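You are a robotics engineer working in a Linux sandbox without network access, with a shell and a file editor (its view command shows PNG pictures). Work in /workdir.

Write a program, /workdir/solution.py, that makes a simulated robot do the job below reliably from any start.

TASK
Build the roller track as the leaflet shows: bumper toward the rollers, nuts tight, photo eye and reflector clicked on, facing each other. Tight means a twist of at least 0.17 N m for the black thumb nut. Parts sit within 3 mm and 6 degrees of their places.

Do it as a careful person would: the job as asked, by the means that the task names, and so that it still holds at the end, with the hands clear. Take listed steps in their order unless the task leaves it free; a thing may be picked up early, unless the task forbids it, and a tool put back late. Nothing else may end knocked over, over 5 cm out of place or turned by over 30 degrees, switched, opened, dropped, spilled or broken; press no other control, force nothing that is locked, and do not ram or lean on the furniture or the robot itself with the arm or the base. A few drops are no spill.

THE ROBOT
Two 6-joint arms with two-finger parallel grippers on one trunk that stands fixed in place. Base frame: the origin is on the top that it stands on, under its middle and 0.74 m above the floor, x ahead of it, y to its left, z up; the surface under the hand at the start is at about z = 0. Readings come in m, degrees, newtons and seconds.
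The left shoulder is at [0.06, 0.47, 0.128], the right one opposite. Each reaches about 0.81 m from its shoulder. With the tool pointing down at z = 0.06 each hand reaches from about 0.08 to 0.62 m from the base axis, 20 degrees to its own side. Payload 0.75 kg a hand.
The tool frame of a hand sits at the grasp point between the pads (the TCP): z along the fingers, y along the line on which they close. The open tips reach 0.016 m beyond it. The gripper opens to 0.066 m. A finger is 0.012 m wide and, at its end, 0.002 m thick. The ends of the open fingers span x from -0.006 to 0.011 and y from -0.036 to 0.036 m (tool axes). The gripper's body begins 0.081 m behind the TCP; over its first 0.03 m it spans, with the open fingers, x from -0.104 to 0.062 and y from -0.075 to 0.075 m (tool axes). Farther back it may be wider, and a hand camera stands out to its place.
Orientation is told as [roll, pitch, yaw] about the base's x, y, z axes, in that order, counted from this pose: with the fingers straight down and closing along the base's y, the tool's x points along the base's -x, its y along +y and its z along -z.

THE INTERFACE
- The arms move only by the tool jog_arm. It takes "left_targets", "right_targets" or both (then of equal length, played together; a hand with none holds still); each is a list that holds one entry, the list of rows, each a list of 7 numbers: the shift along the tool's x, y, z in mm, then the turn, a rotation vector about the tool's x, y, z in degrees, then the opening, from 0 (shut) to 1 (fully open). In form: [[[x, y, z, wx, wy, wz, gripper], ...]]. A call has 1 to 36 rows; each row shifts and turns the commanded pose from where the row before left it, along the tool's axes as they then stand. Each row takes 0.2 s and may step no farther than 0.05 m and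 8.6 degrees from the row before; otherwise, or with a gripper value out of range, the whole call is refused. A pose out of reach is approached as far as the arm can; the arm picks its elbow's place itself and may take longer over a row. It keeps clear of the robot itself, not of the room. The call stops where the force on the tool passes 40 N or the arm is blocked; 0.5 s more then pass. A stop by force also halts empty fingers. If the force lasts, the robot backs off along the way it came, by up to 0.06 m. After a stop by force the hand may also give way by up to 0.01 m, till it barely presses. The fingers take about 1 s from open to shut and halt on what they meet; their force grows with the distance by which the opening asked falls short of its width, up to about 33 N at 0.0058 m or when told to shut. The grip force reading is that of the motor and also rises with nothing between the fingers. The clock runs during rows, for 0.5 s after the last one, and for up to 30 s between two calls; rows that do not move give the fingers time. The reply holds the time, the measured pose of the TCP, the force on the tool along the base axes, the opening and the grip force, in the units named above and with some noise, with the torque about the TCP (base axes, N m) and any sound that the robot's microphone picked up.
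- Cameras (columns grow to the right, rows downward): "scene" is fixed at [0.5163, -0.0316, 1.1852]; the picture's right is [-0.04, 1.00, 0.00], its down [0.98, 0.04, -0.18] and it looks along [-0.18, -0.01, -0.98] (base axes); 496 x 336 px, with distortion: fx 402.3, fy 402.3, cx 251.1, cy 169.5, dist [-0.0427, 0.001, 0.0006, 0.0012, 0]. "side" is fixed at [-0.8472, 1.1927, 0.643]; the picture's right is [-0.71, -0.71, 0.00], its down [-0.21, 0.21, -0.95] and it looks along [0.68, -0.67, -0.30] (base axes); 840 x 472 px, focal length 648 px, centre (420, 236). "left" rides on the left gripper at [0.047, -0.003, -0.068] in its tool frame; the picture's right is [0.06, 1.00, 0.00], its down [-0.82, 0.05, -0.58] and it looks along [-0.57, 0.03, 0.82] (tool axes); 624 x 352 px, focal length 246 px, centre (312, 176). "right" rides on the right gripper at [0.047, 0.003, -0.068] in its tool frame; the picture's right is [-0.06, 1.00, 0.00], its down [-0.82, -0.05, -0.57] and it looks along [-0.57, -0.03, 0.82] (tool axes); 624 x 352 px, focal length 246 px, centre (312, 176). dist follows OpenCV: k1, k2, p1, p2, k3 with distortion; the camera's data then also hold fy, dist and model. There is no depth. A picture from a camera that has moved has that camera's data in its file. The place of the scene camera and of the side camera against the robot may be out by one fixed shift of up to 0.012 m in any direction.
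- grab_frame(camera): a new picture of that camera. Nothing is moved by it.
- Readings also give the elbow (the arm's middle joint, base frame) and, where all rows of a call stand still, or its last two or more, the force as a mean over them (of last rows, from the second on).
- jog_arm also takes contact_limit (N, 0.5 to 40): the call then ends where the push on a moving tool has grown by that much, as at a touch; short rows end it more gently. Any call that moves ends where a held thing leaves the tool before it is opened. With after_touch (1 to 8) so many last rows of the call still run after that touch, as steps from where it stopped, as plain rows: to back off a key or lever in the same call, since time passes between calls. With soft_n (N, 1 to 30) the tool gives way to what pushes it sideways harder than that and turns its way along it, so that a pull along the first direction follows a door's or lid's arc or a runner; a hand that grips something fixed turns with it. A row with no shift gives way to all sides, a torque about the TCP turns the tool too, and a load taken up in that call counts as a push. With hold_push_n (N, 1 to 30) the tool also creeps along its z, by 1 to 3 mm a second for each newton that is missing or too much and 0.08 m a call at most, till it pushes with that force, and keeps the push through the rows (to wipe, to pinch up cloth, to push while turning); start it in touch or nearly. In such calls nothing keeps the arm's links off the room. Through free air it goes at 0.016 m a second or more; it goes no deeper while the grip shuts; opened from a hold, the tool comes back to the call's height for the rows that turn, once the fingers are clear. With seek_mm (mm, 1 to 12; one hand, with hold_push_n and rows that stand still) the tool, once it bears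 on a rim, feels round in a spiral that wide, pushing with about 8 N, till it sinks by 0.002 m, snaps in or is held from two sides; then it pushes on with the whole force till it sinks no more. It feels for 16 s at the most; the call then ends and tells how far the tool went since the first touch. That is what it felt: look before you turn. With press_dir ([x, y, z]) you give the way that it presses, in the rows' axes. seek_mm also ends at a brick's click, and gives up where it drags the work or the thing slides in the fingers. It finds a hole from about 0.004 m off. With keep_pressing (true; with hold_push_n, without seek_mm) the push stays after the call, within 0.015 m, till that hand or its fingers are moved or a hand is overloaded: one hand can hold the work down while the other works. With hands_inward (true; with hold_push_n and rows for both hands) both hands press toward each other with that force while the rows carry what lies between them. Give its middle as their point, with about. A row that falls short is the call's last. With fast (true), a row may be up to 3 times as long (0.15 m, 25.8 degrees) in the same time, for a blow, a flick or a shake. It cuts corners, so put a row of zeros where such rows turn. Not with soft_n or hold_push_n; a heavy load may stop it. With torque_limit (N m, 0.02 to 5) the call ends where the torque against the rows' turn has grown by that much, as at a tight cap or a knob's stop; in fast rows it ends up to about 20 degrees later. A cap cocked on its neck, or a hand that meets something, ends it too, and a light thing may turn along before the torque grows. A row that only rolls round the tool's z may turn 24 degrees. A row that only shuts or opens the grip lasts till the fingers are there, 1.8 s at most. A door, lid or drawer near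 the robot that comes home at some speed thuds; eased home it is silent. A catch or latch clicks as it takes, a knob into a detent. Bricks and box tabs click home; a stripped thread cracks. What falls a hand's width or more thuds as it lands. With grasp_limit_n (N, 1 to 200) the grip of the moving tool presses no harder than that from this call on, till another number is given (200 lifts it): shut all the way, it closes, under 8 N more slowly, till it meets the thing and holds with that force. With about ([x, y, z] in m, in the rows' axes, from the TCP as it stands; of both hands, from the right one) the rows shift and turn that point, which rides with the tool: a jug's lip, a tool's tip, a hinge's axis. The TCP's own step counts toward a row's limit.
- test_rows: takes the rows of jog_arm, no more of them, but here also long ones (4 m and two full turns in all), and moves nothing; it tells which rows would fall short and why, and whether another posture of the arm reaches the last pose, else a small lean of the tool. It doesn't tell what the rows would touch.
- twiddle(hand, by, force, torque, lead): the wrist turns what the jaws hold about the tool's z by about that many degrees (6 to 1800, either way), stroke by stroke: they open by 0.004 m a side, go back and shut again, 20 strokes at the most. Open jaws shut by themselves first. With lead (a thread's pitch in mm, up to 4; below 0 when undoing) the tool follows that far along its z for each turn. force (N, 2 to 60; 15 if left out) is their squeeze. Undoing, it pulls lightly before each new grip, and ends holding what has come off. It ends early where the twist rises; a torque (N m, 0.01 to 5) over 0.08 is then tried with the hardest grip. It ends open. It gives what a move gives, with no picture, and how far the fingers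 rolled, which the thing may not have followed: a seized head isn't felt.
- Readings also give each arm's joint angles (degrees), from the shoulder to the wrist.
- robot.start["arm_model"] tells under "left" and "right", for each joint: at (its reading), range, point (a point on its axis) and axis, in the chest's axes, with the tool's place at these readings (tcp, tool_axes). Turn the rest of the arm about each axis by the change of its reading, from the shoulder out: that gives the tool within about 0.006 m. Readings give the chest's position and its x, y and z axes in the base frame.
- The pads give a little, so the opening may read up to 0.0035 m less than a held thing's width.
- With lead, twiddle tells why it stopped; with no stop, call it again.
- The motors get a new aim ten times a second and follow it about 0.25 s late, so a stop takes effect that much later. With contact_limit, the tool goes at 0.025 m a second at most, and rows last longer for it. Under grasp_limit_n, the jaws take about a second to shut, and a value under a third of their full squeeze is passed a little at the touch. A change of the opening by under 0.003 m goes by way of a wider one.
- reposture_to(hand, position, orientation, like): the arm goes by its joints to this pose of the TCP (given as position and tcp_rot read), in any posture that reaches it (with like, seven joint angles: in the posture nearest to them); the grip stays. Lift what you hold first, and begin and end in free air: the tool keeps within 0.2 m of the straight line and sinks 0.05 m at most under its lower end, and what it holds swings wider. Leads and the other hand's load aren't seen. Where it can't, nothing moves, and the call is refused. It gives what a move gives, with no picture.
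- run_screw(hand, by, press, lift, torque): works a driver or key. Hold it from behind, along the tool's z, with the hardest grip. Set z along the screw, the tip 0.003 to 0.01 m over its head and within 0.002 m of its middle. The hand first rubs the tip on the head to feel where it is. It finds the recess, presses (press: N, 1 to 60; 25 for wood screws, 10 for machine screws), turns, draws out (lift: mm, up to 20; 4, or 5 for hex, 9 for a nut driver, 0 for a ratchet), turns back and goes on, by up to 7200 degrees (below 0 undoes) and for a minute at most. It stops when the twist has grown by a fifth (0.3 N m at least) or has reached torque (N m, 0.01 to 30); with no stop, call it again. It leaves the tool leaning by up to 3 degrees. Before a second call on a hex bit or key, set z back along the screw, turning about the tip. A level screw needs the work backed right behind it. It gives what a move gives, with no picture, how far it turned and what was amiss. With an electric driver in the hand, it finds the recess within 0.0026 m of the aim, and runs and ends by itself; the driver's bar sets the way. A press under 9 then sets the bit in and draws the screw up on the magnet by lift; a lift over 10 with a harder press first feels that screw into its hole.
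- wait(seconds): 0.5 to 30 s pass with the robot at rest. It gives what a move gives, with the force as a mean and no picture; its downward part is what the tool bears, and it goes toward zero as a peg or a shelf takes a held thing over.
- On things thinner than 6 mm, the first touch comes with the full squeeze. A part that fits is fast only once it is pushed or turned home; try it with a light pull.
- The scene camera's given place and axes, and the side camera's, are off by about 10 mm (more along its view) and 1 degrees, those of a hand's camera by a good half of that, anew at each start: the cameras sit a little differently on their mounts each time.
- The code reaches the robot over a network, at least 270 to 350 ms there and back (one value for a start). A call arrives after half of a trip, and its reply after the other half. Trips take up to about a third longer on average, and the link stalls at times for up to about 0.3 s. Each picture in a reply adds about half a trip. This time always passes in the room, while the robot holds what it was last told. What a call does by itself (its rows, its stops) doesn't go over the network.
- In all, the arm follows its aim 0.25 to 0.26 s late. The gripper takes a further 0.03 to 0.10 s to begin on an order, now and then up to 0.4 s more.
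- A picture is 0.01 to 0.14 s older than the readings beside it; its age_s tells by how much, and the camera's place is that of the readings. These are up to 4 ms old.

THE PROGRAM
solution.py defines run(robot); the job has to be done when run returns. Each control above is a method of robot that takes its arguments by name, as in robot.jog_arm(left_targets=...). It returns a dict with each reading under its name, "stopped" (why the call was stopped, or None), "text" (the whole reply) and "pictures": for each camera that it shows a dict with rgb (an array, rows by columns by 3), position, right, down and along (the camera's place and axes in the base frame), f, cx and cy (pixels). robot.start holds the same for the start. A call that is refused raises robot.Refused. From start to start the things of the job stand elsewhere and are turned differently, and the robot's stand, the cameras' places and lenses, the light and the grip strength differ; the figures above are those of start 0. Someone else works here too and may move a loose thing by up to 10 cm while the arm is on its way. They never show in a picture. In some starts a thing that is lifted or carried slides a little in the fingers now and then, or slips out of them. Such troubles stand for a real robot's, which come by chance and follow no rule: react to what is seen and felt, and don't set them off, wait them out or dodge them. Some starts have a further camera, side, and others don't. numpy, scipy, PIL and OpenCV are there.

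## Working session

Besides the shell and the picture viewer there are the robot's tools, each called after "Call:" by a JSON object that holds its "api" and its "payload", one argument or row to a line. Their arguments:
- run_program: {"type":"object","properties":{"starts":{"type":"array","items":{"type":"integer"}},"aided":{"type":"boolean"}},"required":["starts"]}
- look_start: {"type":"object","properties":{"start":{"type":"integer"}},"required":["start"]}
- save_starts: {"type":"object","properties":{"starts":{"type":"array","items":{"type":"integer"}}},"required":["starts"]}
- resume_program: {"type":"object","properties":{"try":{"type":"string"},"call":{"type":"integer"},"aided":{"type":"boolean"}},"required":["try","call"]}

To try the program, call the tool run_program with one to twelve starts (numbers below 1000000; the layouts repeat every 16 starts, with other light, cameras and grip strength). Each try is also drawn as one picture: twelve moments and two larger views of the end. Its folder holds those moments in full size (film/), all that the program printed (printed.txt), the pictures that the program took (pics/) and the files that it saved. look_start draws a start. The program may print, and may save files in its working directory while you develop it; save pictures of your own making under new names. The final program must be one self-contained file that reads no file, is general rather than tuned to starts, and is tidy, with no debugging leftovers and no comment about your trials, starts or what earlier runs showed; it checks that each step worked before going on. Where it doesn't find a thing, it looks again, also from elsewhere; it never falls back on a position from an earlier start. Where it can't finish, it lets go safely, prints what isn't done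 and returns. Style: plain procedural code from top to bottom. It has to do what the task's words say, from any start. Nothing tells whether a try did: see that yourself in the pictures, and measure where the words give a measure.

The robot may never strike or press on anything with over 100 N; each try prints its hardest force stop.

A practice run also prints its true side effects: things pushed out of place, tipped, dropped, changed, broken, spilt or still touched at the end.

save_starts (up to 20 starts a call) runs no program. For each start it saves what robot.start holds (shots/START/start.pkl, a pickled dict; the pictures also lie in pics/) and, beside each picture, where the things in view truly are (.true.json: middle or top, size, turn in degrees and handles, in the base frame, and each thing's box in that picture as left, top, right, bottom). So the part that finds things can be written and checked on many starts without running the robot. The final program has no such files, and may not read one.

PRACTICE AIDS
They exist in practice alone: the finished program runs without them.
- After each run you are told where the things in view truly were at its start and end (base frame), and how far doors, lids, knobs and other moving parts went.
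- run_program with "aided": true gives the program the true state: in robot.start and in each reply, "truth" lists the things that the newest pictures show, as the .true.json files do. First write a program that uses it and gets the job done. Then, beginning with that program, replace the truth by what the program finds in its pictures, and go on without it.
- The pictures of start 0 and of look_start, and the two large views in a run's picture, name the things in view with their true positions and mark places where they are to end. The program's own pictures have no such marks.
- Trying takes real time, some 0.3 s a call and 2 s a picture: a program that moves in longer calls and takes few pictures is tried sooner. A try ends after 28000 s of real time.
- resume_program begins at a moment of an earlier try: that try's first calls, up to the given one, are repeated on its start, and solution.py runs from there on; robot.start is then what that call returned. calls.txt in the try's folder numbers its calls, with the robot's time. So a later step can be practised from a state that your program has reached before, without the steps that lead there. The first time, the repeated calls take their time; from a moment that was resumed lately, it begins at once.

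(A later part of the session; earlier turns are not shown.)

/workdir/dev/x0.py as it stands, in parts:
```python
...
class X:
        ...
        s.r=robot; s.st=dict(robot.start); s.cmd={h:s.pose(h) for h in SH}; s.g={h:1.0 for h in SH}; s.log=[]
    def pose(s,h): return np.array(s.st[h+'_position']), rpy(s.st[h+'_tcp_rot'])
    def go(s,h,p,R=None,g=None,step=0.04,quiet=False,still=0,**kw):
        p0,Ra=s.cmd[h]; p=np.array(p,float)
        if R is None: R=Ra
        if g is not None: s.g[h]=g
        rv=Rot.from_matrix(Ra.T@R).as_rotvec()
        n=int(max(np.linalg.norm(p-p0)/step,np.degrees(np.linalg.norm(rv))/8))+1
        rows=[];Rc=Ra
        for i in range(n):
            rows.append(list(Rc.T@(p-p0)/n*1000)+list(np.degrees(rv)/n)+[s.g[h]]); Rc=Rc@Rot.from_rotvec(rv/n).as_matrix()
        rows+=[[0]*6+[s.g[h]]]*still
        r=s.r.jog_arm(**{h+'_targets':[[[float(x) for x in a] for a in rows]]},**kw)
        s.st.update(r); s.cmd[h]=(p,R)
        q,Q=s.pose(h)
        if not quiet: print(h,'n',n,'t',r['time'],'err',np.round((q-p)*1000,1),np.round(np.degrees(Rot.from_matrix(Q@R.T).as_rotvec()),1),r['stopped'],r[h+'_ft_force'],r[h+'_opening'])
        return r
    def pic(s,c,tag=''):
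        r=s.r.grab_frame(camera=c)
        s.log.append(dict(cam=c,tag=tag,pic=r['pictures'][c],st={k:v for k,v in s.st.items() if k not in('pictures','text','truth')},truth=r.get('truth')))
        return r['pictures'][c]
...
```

```bash
cd /workdir; mkdir -p src; cat > src/a_geo.py <<'E'
"""Builds the roller track: strips, rollers, end stop, guide rails, nuts, photo eye and reflector.

Lengths are in mm and poses are 4 x 4 matrices. The readings of the arms are degrees off, so every
grip and every fit is aimed by matching the edges of a model of the part to a hand camera's picture.
"""
import cv2
import numpy as np
from scipy.optimize import least_squares
from scipy.spatial import ConvexHull
from scipy.spatial.transform import Rotation

cv2.setNumThreads(1)
X, Y, Z = np.eye(3)


# ---------------------------------------------------------------- poses

def pose(shift=(0, 0, 0), turn=(0, 0, 0)):
    """Pose from a shift and a rotation vector in degrees."""
    T = np.eye(4)
    T[:3, :3] = cv2.Rodrigues(np.radians(np.array(turn, float)))[0]
    T[:3, 3] = shift
    return T


def step(v):
    return pose(v[:3], v[3:])


def unstep(T):
    return np.r_[T[:3, 3], np.degrees(Rotation.from_matrix(T[:3, :3]).as_rotvec())]


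def frame(x, z, origin):
    """Pose with the given z axis, and with its x axis as near to x as can be."""
    z = unit(z)
    y = unit(np.cross(z, x))
    T = np.eye(4)
    T[:3] = np.c_[np.cross(y, z), y, z, origin]
    return T


def inv(T):
    out = np.eye(4)
    out[:3, :3] = T[:3, :3].T
    out[:3, 3] = -T[:3, :3].T @ T[:3, 3]
    return out


def carry(T, points):
    return np.asarray(points, float) @ T[:3, :3].T + T[:3, 3]


def norm(v):
    return np.linalg.norm(v, axis=-1)


def unit(v):
    return np.asarray(v, float) / (norm(v)[..., None] + 1e-12)


def angle(a, b):
    return np.degrees(np.arccos(np.clip(unit(a) @ unit(b), -1, 1)))


def heading(v):
    return np.degrees(np.arctan2(v[1], v[0]))


def shifted(T, by):
    return pose(by) @ T


def turned(T, turn, about):
    return pose(about, turn) @ pose(-np.asarray(about, float)) @ T


# ---------------------------------------------------------------- shapes
# A shape holds points on its edges (place, tangent and the normals of the two faces that meet there),
# tubes, whose outline depends on the view, and convex solids, which hide what lies behind them.

def solid(corners):
    corners = np.array(corners, float)
    planes = np.unique(ConvexHull(corners).equations.round(4), axis=0)
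    return dict(edges=[], tubes=[], solids=[(corners, planes)])


def edge(a, b, n1, n2, gap=2.0):
    a, b = np.array(a, float), np.array(b, float)
    count = max(1, int(norm(b - a) / gap + 0.37))
    places = a + np.outer((np.arange(count) + 0.5) / count, b - a)
    return dict(edges=[np.c_[places, np.tile(np.r_[unit(b - a), n1, n2], (count, 1))]], tubes=[], solids=[])


def join(*shapes):
    return {key: [item for shape in shapes for item in shape[key]] for key in ('edges', 'tubes', 'solids')}


def moved(shape, T):
    R = T[:3, :3]
    return dict(edges=[np.c_[carry(T, e[:, :3]), (e[:, 3:].reshape(-1, 3) @ R.T).reshape(-1, 9)] for e in shape['edges']],
                tubes=[(carry(T, a), carry(T, b), r) for a, b, r in shape['tubes']],
                solids=[(carry(T, corners), planes @ inv(T)) for corners, planes in shape['solids']])


def prism(profile, y0, y1, foot=True):
    """Edges of a profile, given counterclockwise in x and z, drawn out along y."""
    points = [np.array([x, 0.0, z]) for x, z in profile]
    sides = list(zip(points, points[1:] + points[:1]))
    normals = [unit(np.cross(Y, b - a)) for a, b in sides]
    pieces = []
    for i, (a, b) in enumerate(sides):
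        if foot or normals[i][2] > -0.9:
            pieces += [edge(a + y * Y, b + y * Y, normals[i], side * Y) for y, side in ((y0, -1), (y1, 1))]
        if foot or min(normals[i][2], normals[i - 1][2]) > -0.9:
            pieces.append(edge(a + y0 * Y, a + y1 * Y, normals[i], normals[i - 1]))
    return join(*pieces)


def block(xs, ys, zs):
    return solid([(x, y, z) for x in xs for y in ys for z in zs])


def box(xs, ys, zs, foot=True):
    (x0, x1), (y0, y1), (z0, z1) = sorted(xs), sorted(ys), sorted(zs)
    return join(prism([(x0, z0), (x1, z0), (x1, z1), (x0, z1)], y0, y1, foot), block(xs, ys, zs))


def ring(x, y, z, radius, up=1, outer=1):
    turn = np.linspace(0, 2 * np.pi, int(8 + 3.3 * radius), endpoint=False)
    out = np.c_[np.cos(turn), np.sin(turn), 0 * turn]
    points = np.c_[[x, y, z] + radius * out, np.cross(Z, out), np.tile(up * Z, (len(out), 1)), out if outer else 0 * out]
    return dict(edges=[points], tubes=[], solids=[])


def cylinder(x, y, radius, z0, z1, foot=True):
    turn = np.linspace(0, 2 * np.pi, 12, endpoint=False)
    body = solid([(x + radius * np.cos(t), y + radius * np.sin(t), z) for t in turn for z in (z0, z1)])
    body['tubes'] = [(np.array([x, y, z0], float), np.array([x, y, z1], float), radius)]
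    return join(body, ring(x, y, z1, radius), *([ring(x, y, z0, radius, -1)] if foot else []))
E
cat > src/c_see.py <<'E'


# ---------------------------------------------------------------- matching shapes to pictures

def prepare(raw):
    """A picture without distortion, with its camera's pose as read and its edge strengths."""
    rgb = np.ascontiguousarray(raw['rgb'])
    f, centre = raw['f'], np.array([raw['cx'], raw['cy']]) - 0.5
    if 'dist' in raw:
        given = np.array([[f, 0, centre[0]], [0, raw['fy'], centre[1]], [0, 0, 1]])
        rgb = cv2.undistort(rgb, given, np.array(raw['dist'], float), None, np.array([[f, 0, centre[0]], [0, f, centre[1]], [0, 0, 1]]))
    tone = cv2.GaussianBlur(np.sqrt(rgb.astype(np.float32) + 4), (0, 0), 0.6)
    du, dv = (cv2.Sobel(tone, cv2.CV_32F, a, 1 - a, ksize=3, scale=1 / 8) for a in (1, 0))
    grain = max(0.02, float(np.median(norm(du))))
    read = frame(np.array(raw['right'], float), np.array(raw['along'], float), np.array(raw['position']) * 1000)
    return dict(rgb=rgb, f=f, centre=centre, read=read, pose=read, du=du / grain, dv=dv / grain, maps={})


def project(pic, points):
    """Pixels of points given in the camera's frame."""
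    return pic['centre'] + pic['f'] * points[..., :2] / np.maximum(points[..., 2:], 1)


def sample(image, pixels):
    pixels = pixels.astype(np.float32)
    return cv2.remap(image, pixels[..., 0], pixels[..., 1], cv2.INTER_LINEAR)


def hidden(eye, points, solids, margin=0.0):
    """Which points lie behind or in one of the solids, as seen from the eye."""
    rays = points - eye
    length = norm(rays)
    rays = rays / length[:, None]
    out = np.zeros(len(points), bool)
    for corners, planes in solids:
        middle = corners.mean(0) - eye
        along = rays @ middle
        near = np.flatnonzero((middle @ middle - along ** 2 < (norm(corners - middle - eye).max() + 3) ** 2) & ~out)
        if len(near):
            slope = rays[near] @ planes[:, :3].T + 1e-9
            cross = -(planes[:, :3] @ eye + planes[:, 3] - margin) / slope
            enter = np.where(slope < 0, cross, 0).max(1)
            leave = np.where(slope > 0, cross, np.inf).min(1)
            out[near] = enter < np.minimum(leave, length[near])
    return out


def outline(pic, shape, T, others=(), gap=2.5):
    """Points and tangents, in the shape's frame, of the edges that the picture shows when the shape is at T."""
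    view = inv(pic['pose']) @ T
    eye = inv(view)[:3, 3]
    edges = np.vstack(shape['edges'])
    sight = unit(eye - edges[:, :3])
    facing = np.maximum((sight * edges[:, 6:9]).sum(1), (sight * edges[:, 9:]).sum(1))
    found = [edges[(facing > 0.03) & (np.abs((sight * edges[:, 3:6]).sum(1)) < 0.97), :6]]
    for a, b, radius in shape['tubes']:
        axis = unit(b - a)
        out = eye - a - axis * ((eye - a) @ axis)
        if norm(out) > 2 * radius:
            near = radius / norm(out)
            for side in (-1, 1):
                rim = radius * (near * unit(out) + side * np.sqrt(1 - near ** 2) * np.cross(axis, unit(out)))
                found.append(edge(a + rim, b + rim, Z, Z)['edges'][0][:, :6])
    found = np.vstack(found)
    seen = carry(view, found[:, :3])
    pixels = project(pic, seen)
    ahead = project(pic, seen + found[:, 3:] @ view[:3, :3].T) - pixels
    keep = (seen[:, 2] > 20) & (pixels > 3).all(1) & (pixels < np.array(pic['rgb'].shape[1::-1]) - 4).all(1)
    spacing = norm(ahead) * 2 / gap
    keep &= (np.arange(len(found)) * 0.618) % 1 < spacing
    found = found[keep]
    points = carry(T, found[:, :3])
    eye = pic['pose'][:3, 3]
    keep = ~hidden(eye, points, moved(dict(shape, edges=[], tubes=[]), T)['solids'] + list(others), -0.3)
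    keep &= ~hidden(np.zeros(3), carry(inv(pic['pose']), points), pic.get('fingers', ()), pic.get('margin', 0.6))
    return found[keep]


def linearise(pic, T, found):
    """Pixels and normals of edge points, and how the pixels move with a small step of the shape in its own frame."""
    view = inv(pic['pose']) @ T
    R = view[:3, :3]
    seen = carry(view, found[:, :3])
    pixels = project(pic, seen)
    lens = np.zeros((len(seen), 2, 3))
    lens[:, 0, 0] = lens[:, 1, 1] = 1
    lens[:, :, 2] = -seen[:, :2] / seen[:, 2:]
    lens = (lens * (pic['f'] / seen[:, 2])[:, None, None]) @ R
    tangent = unit(np.einsum('nij,nj->ni', lens, found[:, 3:]))
    moves = np.concatenate([lens, np.radians(np.cross(found[:, None, :3], lens))], 2)
    return pixels, tangent[:, ::-1] * [1, -1], moves


def edge_maps(pic, reach):
    """For 12 directions, how well an edge with that normal shows within so many pixels of each pixel."""
    if reach not in pic['maps']:
        if reach == 0:
            turn = np.arange(12) * np.pi / 12
            uu, uv, vv = ((pic[a] * pic[b]).sum(2) for a, b in (('du', 'du'), ('du', 'dv'), ('dv', 'dv')))
            maps = []
            for c, s in zip(np.cos(turn).tolist(), np.sin(turn).tolist()):
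                across = np.maximum(c * c * uu + 2 * c * s * uv + s * s * vv, 0)
                maps.append(across / (across + 25) * (across / (uu + vv + 1e-6)) ** 4)
        else:
            disc = cv2.getStructuringElement(cv2.MORPH_ELLIPSE, (2 * reach - 1,) * 2)
            maps = [cv2.GaussianBlur(cv2.dilate(cv2.blur(m, (3, 3)), disc), (0, 0), 0.6 * reach) for m in edge_maps(pic, 0)]
        pic['maps'][reach] = np.array(maps, np.float32)
    return pic['maps'][reach]


def search(pic, pixels, normals, moves, spread, tries):
    """Likely steps of the shape, best first: random steps within the spread, narrowed down on ever finer edge maps."""
    pick = np.random.default_rng(0).permutation(len(pixels))[:160]
    pixels, normals, moves = pixels[pick], normals[pick], moves[pick] @ spread
    height, width = pic['rgb'].shape[:2]
    layer = (np.arctan2(normals[:, 1], normals[:, 0]) * 12 / np.pi).round().astype(int) % 12 * height * width
    flat = moves.reshape(-1, moves.shape[2]).astype(np.float32)
    gains, axes = np.linalg.eigh(flat.T @ flat / len(pick))
    gains = np.sqrt(np.maximum(gains, 1e-6))
    random = np.random.default_rng(1)
    steps = np.zeros((1, len(gains)))
    wide = np.inf
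    for reach, count, keep in ((4, 1500, 40), (2, 1200, 24), (1, 900, 12), (0, 600, tries)):
        if gains.max() < reach:
            continue
        scatter = random.normal(size=(count, len(gains))) * np.minimum(1 if np.isinf(wide) else 0.7, wide / gains)
        steps = np.vstack([steps, steps[np.arange(count) % len(steps)] + scatter @ axes.T])
        at = ((steps.astype(np.float32) @ flat.T).reshape(len(steps), -1, 2) + (pixels + 0.5).astype(np.float32)).astype(np.int32)
        at = layer + at[..., 1].clip(0, height - 1) * width + at[..., 0].clip(0, width - 1)
        merit = edge_maps(pic, reach).ravel()[at].mean(1) - 0.003 * (steps ** 2).sum(1)
        chosen = []
        for i in np.argsort(-merit)[:300]:
            if len(chosen) < keep and (not chosen or norm((steps[chosen] - steps[i]) @ axes * gains).min() > max(reach, 1.5)):
                chosen.append(i)
        steps, wide = steps[chosen], max(0.5, 0.6 * reach)
    return steps @ spread.T


def nearest_edges(pic, pixels, normals, reach):
    """For each point, the way along its normal to the most likely edge, and how clear that edge is."""
    ways = np.arange(-reach - 1, reach + 1.1, 0.5)
    line = pixels[:, None] + normals[:, None] * ways[:, None]
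    du, dv = sample(pic['du'], line), sample(pic['dv'], line)
    nu, nv = normals[:, 0, None, None], normals[:, 1, None, None]
    across, along = norm(du * nu + dv * nv), norm(du * nv - dv * nu)
    clear = across ** 2 / (across ** 2 + 25) * (across ** 2 / (across ** 2 + along ** 2 + 1e-6)) ** 3
    peak = (across[:, 2:-2] >= across[:, 1:-3]) & (across[:, 2:-2] > across[:, 3:-1])
    best = (peak * clear[:, 2:-2] * np.exp(-(ways[2:-2] / reach) ** 2 * 1.5)).argmax(1) + 2
    rows = np.arange(len(best))
    before, top, after = (across[rows, best + k] for k in (-2, 0, 2))
    way = ways[best] + np.clip(0.5 * (before - after) / np.minimum(before - 2 * top + after, -1e-6), -0.5, 0.5)
    return way, clear[rows, best] * peak[rows, best - 2]


def settle(pic, T, found, origin, weight):
    """Refines a pose on the nearest edges. Gives it with the share of its outline that shows, and what the picture tells."""
    for reach in (3, 2, 2, 1.5):
        pixels, normals, moves = linearise(pic, T, found)
        way, clear = nearest_edges(pic, pixels, normals, reach)
        J = np.einsum('ni,nij->nj', normals, moves)
        off, change = unstep(inv(origin) @ T), np.zeros(6)
        for _ in range(4):
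            trust = clear / (1 + ((way - J @ change) / (0.33 * reach)) ** 2) ** 2
            told = (J.T * trust) @ J * min(1, 150 / len(J))
            change = np.linalg.solve(told + weight, (J.T * trust) @ way * min(1, 150 / len(J)) - weight @ off)
        T = T @ step(change)
    off = off + change
    match = float(np.mean(clear * np.exp(-((way - J @ change) / 0.8) ** 2)))
    return dict(pose=T, match=match, merit=match - 0.003 * off @ weight @ off, told=told, count=len(found))


def track(pic, shape, T, spread, others=(), tries=3):
    """Matches a shape to a picture, near the pose T. The columns of spread are the likely steps in the shape's frame."""
    weight = np.linalg.inv(spread @ spread.T + 1e-6 * np.eye(6))
    found = outline(pic, shape, T, others)
    if len(found) < 8:
        return dict(pose=T, match=0.0, merit=0.0, told=np.zeros((6, 6)), count=0)
    starts = [np.zeros(6)] + list(search(pic, *linearise(pic, T, found), spread, tries))
    best = max((settle(pic, T @ step(s), found, T, weight) for s in starts), key=lambda fit: fit['merit'])
    found = outline(pic, shape, best['pose'], others)
    return settle(pic, best['pose'], found, T, weight) if len(found) >= 8 else dict(best, match=0.0, merit=0.0)
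E
cat > tools/dv.py <<'E'
import os; os.environ['OPENBLAS_NUM_THREADS']='1'
import glob,pickle,sys,time,json
import numpy as np, cv2
np.set_printoptions(precision=2,suppress=True,linewidth=170)
for _f in sorted(glob.glob('/workdir/src/*.py')): exec(compile(open(_f).read(),_f,'exec'))
def draw(pic,items,s=2,gamma=0.7,others=()):
    im=cv2.resize((255*(pic['rgb']/255.)**gamma).astype(np.uint8),None,fx=s,fy=s,interpolation=cv2.INTER_CUBIC)
    for it in items:
        shape,T=it[:2]; col=it[2] if len(it)>2 else (255,0,0)
        f=outline(pic,shape,T,others)
        if len(f)==0: continue
        for p in project(pic,carry(inv(pic['pose'])@T,f[:,:3])):
            cv2.circle(im,tuple(int(v) for v in ((p+.5)*s-.5)*16),int(8*max(1,s/2)),col,-1,cv2.LINE_AA,4)
    return im
def label(im,t): cv2.putText(im,str(t),(4,14),0,0.5,(255,255,0),1); return im
def sheet(f,ims,c):
    h=max(i.shape[0] for i in ims); w=max(i.shape[1] for i in ims)
    W=np.zeros((h*((len(ims)+c-1)//c),w*c,3),np.uint8)
    for k,i in enumerate(ims): W[k//c*h:k//c*h+i.shape[0],k%c*w:k%c*w+i.shape[1]]=i
    cv2.imwrite(f,W[:,:,::-1])
E
cat > dev/fing.py <<'E'
exec(open('/workdir/tools/dv.py').read())
L=pickle.load(open('runs/003_start0/log.pkl','rb'))
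MOUNT={h:frame(np.array([s*.0600,.9982,0]),np.array([-.574,s*.0345,.818]),[47,-s*3,-68]) for h,s in(('left',1),('right',-1))}
P0=dict(ax=4.8,az=16.3,at=0.1,bx=-4.8,bz=15.7,bt=0,ex=-28.5,et=6.5,fx=14.5,ft=24,a2=1.2,cx=-1.5,cz=-1.9,ct=1.9)
def fing(p,o):
    out=[]
    for s in(-1,1):
        q=lambda x,t,z:(x,s*(o/2+t),z)
        A=q(p['ax'],p['at'],p['az']);B=q(p['bx'],p['bt'],p['bz'])
        n=-s*Y
        def e(a,b,k): 
            a,b=np.array(a),np.array(b); pl=a+np.outer((np.arange(k)+.5)/k,b-a); return dict(edges=[np.c_[pl,np.tile(np.r_[unit(b-a),X,-Z],(k,1))]],tubes=[],solids=[])
        out+=[e(A,B,12),e(B,q(p['ex'],p['et'],-49),40),e(q(p['ax'],p['a2'],p['az']),q(p['fx'],p['ft'],-37),40)]
    return join(*out)
V=[]
for i in (32,33,34,35,36): V.append(('r0',L[i]['pic'],L[i]['st']['right_opening']*1000,'right'))
for s in range(16):
    d=pickle.load(open(f'shots/{s}/start.pkl','rb'))
    for h in('left','right'): V.append((h[0]+str(s),d['pictures'][h],d[h+'_opening']*1000,h))
pics=[]
for k,raw,o,h in V:
    pic=prepare(raw); pic['pose']=MOUNT[h]; pics.append(pic)
import scipy.sparse
p=dict(P0); Ts={}
for (k,raw,o,h),pic in zip(V,pics):
    if k in Ts: continue
    best=max((track(pic,fing(p,o),pose((0,0,z)),np.diag([3,3,2,.5,.5,.5])) for z in(-6,-3,0,3,6)),key=lambda f:f['match']); Ts[k]=best['pose']; print(k,unstep(best['pose']),round(best['match'],2))
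keys=list(Ts); K=list(p)
for it in range(4):
    M=[]
    for (k,raw,o,h),pic in zip(V,pics):
        f=np.vstack(fing(p,o)['edges'])[:,:6]; px,n,_=linearise(pic,Ts[k],f); ok=(px>3).all(1)&(px<[620,348]).all(1); way,cl=nearest_edges(pic,px,n,2.5); M.append((px+n*way[:,None],n,cl*ok))
    def res(x):
        q=dict(zip(K,x)); out=[]; F={}
        for (k,raw,o,h),pic,(t,n,w) in zip(V,pics,M):
            if o not in F: F[o]=np.vstack(fing(q,o)['edges'])[:,:3]
            d=x[len(K)+6*keys.index(k):][:6]
            out.append(((project(pic,carry(inv(pic['pose'])@step(d),F[o]))-t)*n).sum(1)*w)
        D=x[len(K):].reshape(-1,6)
        return np.concatenate(out+[(D/[3,3,3,.5,.5,.5]).ravel()*.5,[(q['bt'])*20],(x[:len(K)]-list(P0.values()))*.01])
    r=least_squares(res,np.r_[list(p.values()),np.concatenate([unstep(Ts[k]) for k in keys])],loss='cauchy',f_scale=.5,max_nfev=8)
    p=dict(zip(K,r.x)); Ts={k:step(d) for k,d in zip(keys,r.x[len(K):].reshape(-1,6))}
    print({k:round(float(v),2) for k,v in p.items()},np.median(abs(r.fun)))
D=r.x[len(K):].reshape(-1,6); print(D[:8],D.mean(0),D.std(0))
sheet('v/a.png',[draw(pics[i],[(fing(p,V[i][2]),Ts[V[i][0]])],1.5) for i in(0,3,5,9)],2)
E
time python3 dev/fing.py
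```

```text
r0 [ 2.28 -0.52  7.81 -0.02 -0.48 -0.17] 0.67
l0 [ 9.21 -2.9  -4.58  0.23 -0.51  0.38] 0.62
l1 [ 0.8   2.47 -2.47  0.27 -1.26  0.31] 0.73
r1 [-2.01 -4.59  2.46  0.04 -0.92 -0.4 ] 0.76
l2 [-1.3  -0.97  0.82 -0.4  -1.07  0.16] 0.71
r2 [-2.54  0.69  3.93  0.11 -1.19  0.05] 0.73
l3 [ 7.12  4.59  4.93  0.66 -0.86  0.26] 0.74
r3 [ 0.86 -0.6   6.42  0.14 -1.17  0.11] 0.69
l4 [  7.45  -3.47 -10.92   0.21  -0.47   0.08] 0.59
r4 [ 1.63 -9.2  -0.99  0.02 -1.02  0.09] 0.67
l5 [ 5.29 -1.56  8.19 -0.22 -0.86  0.46] 0.71
r5 [ 3.1  -0.58  1.08  0.32 -0.67 -0.11] 0.72
l6 [ 5.69  4.52  2.02  0.02 -0.25  0.33] 0.66
r6 [ 9.23 -2.17 -0.29 -0.02 -0.66  0.1 ] 0.64
l7 [ 3.01 -1.07  6.04 -0.23 -0.88  0.11] 0.72
r7 [-2.13 -0.84 13.57  0.17 -0.28 -0.03] 0.64
l8 [ 4.58  2.96 -7.6   0.15 -0.53  0.24] 0.71
r8 [ 1.47 -1.21  5.7   0.01 -0.98 -0.24] 0.73
l9 [ 1.08 -2.92 10.23  0.55 -1.18  0.03] 0.72
r9 [ 2.95 -4.09  5.86 -0.35 -0.65 -0.09] 0.78
l10 [ 7.53  1.69  5.56 -0.34 -0.79  0.01] 0.74
r10 [ 8.67 -3.35  5.06 -0.44 -0.65  0.2 ] 0.72
l11 [ 4.96 -1.5   1.66  0.09 -0.98 -0.2 ] 0.7
r11 [ 7.93  5.02 -6.88 -0.16 -0.8  -0.25] 0.57
l12 [ 6.52  3.27 -0.3   0.28 -0.37 -0.44] 0.66
r12 [-0.93  0.27  8.73  0.16 -0.65 -0.19] 0.74
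l13 [ 3.51 -4.16 -7.11  0.03 -1.32 -0.06] 0.64
r13 [-1.9  -1.29  5.92 -0.02 -1.29  0.28] 0.68
l14 [ 5.85  1.76 -2.02 -0.19 -1.08  0.5 ] 0.65
r14 [ 5.54 -4.24 -1.37 -0.06 -0.56 -0.35] 0.74
l15 [-5.25 -0.46  6.83  0.03 -0.8  -0.12] 0.7
r15 [11.03 -0.72  1.59 -0.17 -0.87 -0.08] 0.62
{'ax': 4.75, 'az': 15.73, 'at': 0.38, 'bx': -4.77, 'bz': 14.79, 'bt': -0.01, 'ex': -28.87, 'et': 6.46, 'fx': 14.66, 'ft': 24.23, 'a2': 1.45, 'cx': -1.5, 'cz': -1.9, 'ct': 1.9} 0.09657058081515642
{'ax': 4.9, 'az': 14.73, 'at': 0.01, 'bx': -4.75, 'bz': 14.68, 'bt': -0.06, 'ex': -28.81, 'et': 6.52, 'fx': 14.86, 'ft': 24.2, 'a2': 1.9, 'cx': -1.5, 'cz': -1.9, 'ct': 1.9} 0.07601487816597224
{'ax': 8.55, 'az': 17.88, 'at': 0.0, 'bx': -1.11, 'bz': 17.75, 'bt': -0.06, 'ex': -25.57, 'et': 6.82, 'fx': 19.68, 'ft': 25.63, 'a2': 1.89, 'cx': -1.5, 'cz': -1.9, 'ct': 1.9} 0.07134006256048712
{'ax': 8.55, 'az': 17.86, 'at': 0.01, 'bx': -1.12, 'bz': 17.73, 'bt': -0.05, 'ex': -25.56, 'et': 6.81, 'fx': 19.68, 'ft': 25.6, 'a2': 1.88, 'cx': -1.5, 'cz': -1.9, 'ct': 1.9} 0.06883818239452362
[[-1.51 -0.44  4.63 -0.42  0.29 -0.22]
 [ 5.46 -2.98 -7.92  0.    0.5   0.3 ]
 [-3.22  2.15 -4.93 -0.1  -0.17 -0.03]
 [-5.88 -4.47 -0.45  0.2   0.17 -0.28]
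 [-5.34 -0.59 -1.63  0.25 -0.09  0.67]
 [-6.46  0.45  1.18 -0.43 -0.29 -0.34]
 [ 3.07  4.29  2.64  0.27  0.24  0.01]
 [-2.91 -0.63  3.15 -0.07 -0.36  0.05]] [-0.33 -0.83 -0.99  0.    0.01  0.01] [4.08 2.98 5.69 0.34 0.38 0.33]
real	0m20.524s
user	0m18.291s
sys	0m1.767s
```

```bash
cd /workdir; cat > src/b_shapes.py <<'E'


def finger_solids(opening):
    """The fingers and the gripper's front in the tool's frame."""
    blade = [(8.4, 0, 16), (-1.2, 0, 16), (8.4, 1.9, 16), (-1.2, 1.9, 16), (-32, 8.6, -68), (-32, 38, -68),
             (19.5, 25.6, -38.8), (18.5, 5.6, -38.8), (19.5, 38, -68), (18.5, 8.6, -68)]
    root = [(x, y, z) for x, z in ((15, -37), (22, -44), (26, -49), (27.5, -54), (27, -75), (15, -75)) for y in (6, 36)]
    return join(*(solid([(x, side * (opening / 2 + y), z) for x, y, z in part]) for part in (blade, root) for side in (-1, 1)))['solids']


def finger_edges(opening):
    lines = [((8.4, 0, 16), (-1.2, 0, 16), 0.8), ((-1.2, 0, 16), (-25.7, 6.8, -50.8), 2), ((8.4, 1.9, 16), (19.5, 25.6, -38.8), 2)]
    return join(*(edge(*[(x, side * (opening / 2 + y), z) for x, y, z in (a, b)], X, -Z, gap) for a, b, gap in lines for side in (-1, 1)))
E
cat >> tools/dv.py <<'E'
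MOUNT0={h:frame(np.array([s*.0600,.9982,0]),np.array([-.574,s*.0345,.818]),[47,-s*3,-68]) for h,s in(('left',1),('right',-1))}
def rpy(a): return Rotation.from_euler('xyz',a,degrees=True).as_matrix()@np.diag([-1.,1,-1])
def stpose(st,h):
    T=np.eye(4); T[:3,:3]=rpy(st[h+'_tcp_rot']); T[:3,3]=np.array(st[h+'_position'])*1000; return T
def load(f):
    L=pickle.load(open(f,'rb')); P=[]; M={}
    for l in L:
        p=prepare(l['pic']); p.update(cam=l['cam'],tag=l['tag'],st=l['st'],truth=l.get('truth')); P.append(p)
        h=l['cam']
        if h in MOUNT0:
            p['opening']=l['st'][h+'_opening']*1000
            if h not in M:
                p['pose']=MOUNT0[h]
                b=max((track(p,finger_edges(p['opening']),pose((0,0,z)),np.diag([4,3,3,.4,.4,.4])) for z in(-10,-5,0,5,10)),key=lambda f:f['match'])
                M[h]=inv(b['pose'])@MOUNT0[h]; print(h,'mount',unstep(b['pose']),b['match'])
            p['mount']=M[h]; p['tool']=p['read']@inv(MOUNT0[h]); p['pose']=p['tool']@M[h]
            p['fingers']=moved(dict(edges=[],tubes=[],solids=finger_solids(p['opening'])),inv(M[h]))['solids']
    return P
def wspread(T,centre,mm,deg):
    "spread in shape frame for world-axis shifts and turns about centre"
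    R=T[:3,:3].T; c=carry(inv(T),centre); S=np.zeros((6,6)); S[:3,:3]=R*mm; S[3:,3:]=R*deg; S[:3,3:]=np.radians(np.cross(c,S[3:,3:].T)).T; return S
def shapefit(make,P0,pics,Ts,fixed=(),iters=4,reach=(3,2,2,1.5,1.5,1.5),others=None,sig=3):
    "joint fit of shape parameters and per-picture poses"
    p=dict(P0); K=[k for k in p if k not in fixed]; Ts=list(Ts)
    for it in range(iters):
        S=make(p); dS=[make(dict(p,**{k:p[k]+.002})) for k in K]
        H=np.zeros((len(K)+6*len(pics),)*2); g=np.zeros(len(H)); ms=[]
        for j,pic in enumerate(pics):
            f=outline(pic,S,Ts[j],others[j] if others else (),gap=1.5); px,n,mv=linearise(pic,Ts[j],f); way,cl=nearest_edges(pic,px,n,reach[it]); Jp=np.einsum('ni,nij->nj',n,mv)
            eye=carry(inv(Ts[j]),pic['pose'][:3,3])
            def allpts(S):
                o=[np.vstack(S['edges'])[:,:6]]
                for a,b,r in S['tubes']:
                    ax=unit(b-a); out=eye-a-ax*((eye-a)@ax); near=min(.9,r/norm(out))
                    for s in(-1,1):
                        rim=r*(near*unit(out)+s*np.sqrt(1-near**2)*np.cross(ax,unit(out))); o.append(edge(a+rim,b+rim,Z,Z)['edges'][0][:,:6])
                return np.vstack(o)
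            A=allpts(S); from scipy.spatial import cKDTree; idx=cKDTree(A).query(f)[1]
            J=np.zeros((len(f),len(H))); J[:,len(K)+6*j:][:,:6]=Jp
            for k,s in enumerate(dS):
                B=allpts(s)
                if len(B)==len(A): J[:,k]=((B-A)[idx,:3]*Jp[:,:3]).sum(1)/.002
            w=cl/(1+(way/(.4*reach[it]))**2)**2; H+=(J.T*w)@J; g+=(J.T*w)@way; ms.append(np.mean(cl*np.exp(-(way/.8)**2)))
        H[range(len(K)),range(len(K))]+=1/sig**2; H+=np.eye(len(H))*1e-3
        d=np.linalg.solve(H,g)
        for k,v in zip(K,d): p[k]+=v
        Ts=[T@step(v) for T,v in zip(Ts,d[len(K):].reshape(-1,6))]
    sd=np.sqrt(np.diag(np.linalg.inv(H)))
    print(' '.join(f'{k}={p[k]:.2f}({s:.2f})' for k,s in zip(K,sd)),np.array(ms))
    return p,Ts
E
cat > dev/bed.py <<'E'
exec(open('/workdir/tools/dv.py').read())
P=load('runs/003_start0/log.pkl')
P0={'x0': -150.0, 'x1': 177.0, 'w': 75.5, 't': 8, 'ry': 65.3,'rw':7, 'rz': 18.8, 'rx': 142.7,'rx0':-142.7, 'tx': 42.0, 'tw': 14.8,'ty':110,'tt':8, 'py': 98.0, 'pz': 36.9,'pr':8, 'pinz': 45.6,'pinr':3.5, 'sx0': 151.9, 'sx1': 173.4, 'sy0': 59.3, 'sy1': 75.5, 'sz': 42.0,'g0':158.5,'g1':166.5,'gy':69,'hx':105,'hz':66,'hr':3,'z0':0}
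def bed(p):
    globals().update({'_'+k:v for k,v in p.items()})
    o=[box((_x0,_x1),(-_w,_w),(_z0,_t))]
    for s in(-1,1):
        o+=[box((_rx0,_rx),(s*(_ry-_rw),s*(_ry+_rw)),(_t,_rz)),box((_tx-_tw,_tx+_tw),(s*_w,s*_ty),(_z0,_tt)),cylinder(_tx,s*_py,_pr,_tt,_pz),cylinder(_tx,s*_py,_pinr,_pz,_pinz)]
        o+=[cylinder(k*_hx,s*_ry,_hr,_rz,_hz) for k in(-1,1)]
        pr=[(_sx0,_sy0),(_g0,_sy0),(_g0,_gy),(_g1,_gy),(_g1,_sy0),(_sx1,_sy0),(_sx1,_sy1),(_sx0,_sy1)]
        if s<0: pr=[(x,-y) for x,y in pr[::-1]]
        o+=[moved(prism(pr,-_sz,-_t),pose(turn=(-90,0,0))),block((_sx0,_g0),(s*_sy0,s*_sy1),(_t,_sz)),block((_g1,_sx1),(s*_sy0,s*_sy1),(_t,_sz)),block((_g0,_g1),(s*_gy,s*_sy1),(_t,_sz))]
    return join(*o)
if __name__=='__main__':
    B=pose((335,-7,0),(0,0,9))@pose((-13.5,0,0)); S=bed(P0)
    idx=[0,1,2,3,4,5,6,7,8,9,10,25,26,27]; Ts=[]
    for i in idx:
        p=P[i]; t=time.time(); T=B
        if p['cam']=='left': T=shifted(turned(B,(0,-4,0),p['tool'][:3,3]),(-5,-5,0))
        f=track(p,S,T,wspread(T,p['tool'][:3,3],6,2.5),tries=8); f=track(p,S,f['pose'],wspread(T,p['tool'][:3,3],3,1),tries=4); Ts.append(f['pose']); print(i,round(f['match'],2),f['count'],round(time.time()-t,2))
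    p,Ts=shapefit(bed,P0,[P[i] for i in idx],Ts,fixed=('hx','hz'),iters=6)
    for i,T in zip(idx,Ts):
        tool=P[i]['tool']; true=B@inv(T)@tool; print(i,tool[:3,3],true[:3,3]-tool[:3,3],unstep(true@inv(tool))[3:],P[i]['st'][P[i]['cam']+'_joint angles'])
    S=bed(p); sheet('v/a.png',[label(draw(P[i],[(S,T)],1),i) for i,T in zip(idx,Ts)],3)
    pickle.dump((p,idx,Ts),open('dev/bed.pkl','wb'))
E
time python3 dev/bed.py
```

```text
left mount [ 5.57 -2.96 -5.99  0.05  0.38  0.31] 0.8855218304464645
right mount [-1.42 -0.41  6.68 -0.36  0.24 -0.14] 0.8615516806879879
0 0.57 1347 0.18
1 0.43 1299 0.27
2 0.42 1093 0.25
3 0.39 1077 0.26
4 0.5 908 0.24
5 0.41 1229 0.28
6 0.58 429 0.18
7 0.37 1133 0.26
8 0.45 792 0.22
9 0.41 668 0.21
10 0.52 1246 0.27
25 0.41 1438 0.2
26 0.4 1223 0.27
27 0.38 1018 0.24
x0=-149.64(0.17) x1=177.26(0.15) w=75.24(0.07) t=8.95(0.16) ry=65.17(0.06) rw=7.08(0.02) rz=18.23(0.15) rx=142.63(0.15) rx0=-142.94(0.24) tx=42.14(0.09) tw=14.46(0.07) ty=109.24(0.13) tt=7.61(0.19) py=97.58(0.10) pz=36.95(0.17) pr=7.36(0.05) pinz=45.64(0.22) pinr=3.44(0.07) sx0=151.40(0.11) sx1=173.17(0.15) sy0=59.00(0.12) sy1=75.19(0.11) sz=42.13(0.18) g0=158.69(2.99) g1=165.84(0.16) gy=68.81(0.22) hr=2.74(0.03) z0=-0.28(0.17) [0.59 0.53 0.49 0.46 0.52 0.51 0.6  0.49 0.44 0.45 0.55 0.46 0.52 0.5 ]
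0 [325.7   47.69 162.84] [2.11 4.23 8.12] [2.16 4.68 0.38] [59.9, 42.9, 0.0, 37.9, -5.7, 112.4, -22.4]
1 [314.69 121.64 134.79] [0.69 6.82 0.75] [-0.83  4.3   1.29] [51.6, 10.3, 0.0, 95.6, 5.2, 65.4, -31.1]
2 [310.59 150.37  86.32] [2.88 8.19 5.2 ] [-1.15  4.52  1.15] [44.7, 3.6, 0.0, 118.4, 23.7, 39.2, -52.4]
3 [199.    90.43  80.49] [ 3.93  8.78 -0.83] [0.24 3.89 2.24] [67.1, 2.0, 0.0, 121.7, 10.8, 31.7, -22.0]
4 [205.49  45.9  101.94] [1.49 9.71 6.93] [1.88 4.47 1.3 ] [72.5, 34.0, 0.0, 66.4, -3.3, 98.4, -8.5]
5 [435.9  129.36  82.2 ] [3.78 4.34 2.82] [-1.93  4.09  0.95] [35.3, 22.1, 0.0, 92.0, 23.5, 49.5, -58.3]
6 [424.33  67.13  93.82] [0.29 6.41 1.91] [-0.7   4.13  0.63] [47.8, 41.0, 0.0, 53.3, 0.0, 85.1, 56.7]
7 [352.64 135.72  61.23] [3.47 4.67 3.57] [-0.85  4.11  1.64] [41.8, 12.8, 0.0, 111.2, 25.8, 38.3, -57.1]
8 [357.97 112.93  83.36] [-0.2   6.68 -3.62] [-1.64  3.77  1.84] [53.2, 33.5, 0.0, 70.0, -7.1, 89.0, -26.8]
9 [311.24  88.6   69.74] [-1.79 11.1   1.5 ] [2.23 3.63 2.94] [64.8, 20.5, 0.0, 95.5, -22.4, 59.4, 84.8]
10 [239.95 -21.45 142.9 ] [ 2.1  10.47  1.87] [0.58 4.22 0.58] [70.0, 35.6, 0.0, 53.6, -0.4, 90.7, 78.8]
25 [ 356.02 -123.67  123.02] [-1.03  1.59 -1.59] [ 0.12 -0.86  0.32] [46.1, 16.7, 0.0, 88.4, 8.4, 68.7, -55.2]
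26 [ 472.66 -103.57   83.42] [-1.5   0.87 -0.46] [-0.72 -0.92  0.15] [35.3, 36.1, 0.0, 66.3, 19.0, 69.4, -69.2]
27 [ 398.35 -137.15   62.96] [-2.63  0.89 -0.09] [-0.55 -0.98  0.36] [37.4, 22.1, 0.0, 94.1, 21.3, 55.5, -72.6]
real	0m10.057s
user	0m9.159s
sys	0m0.830s
```

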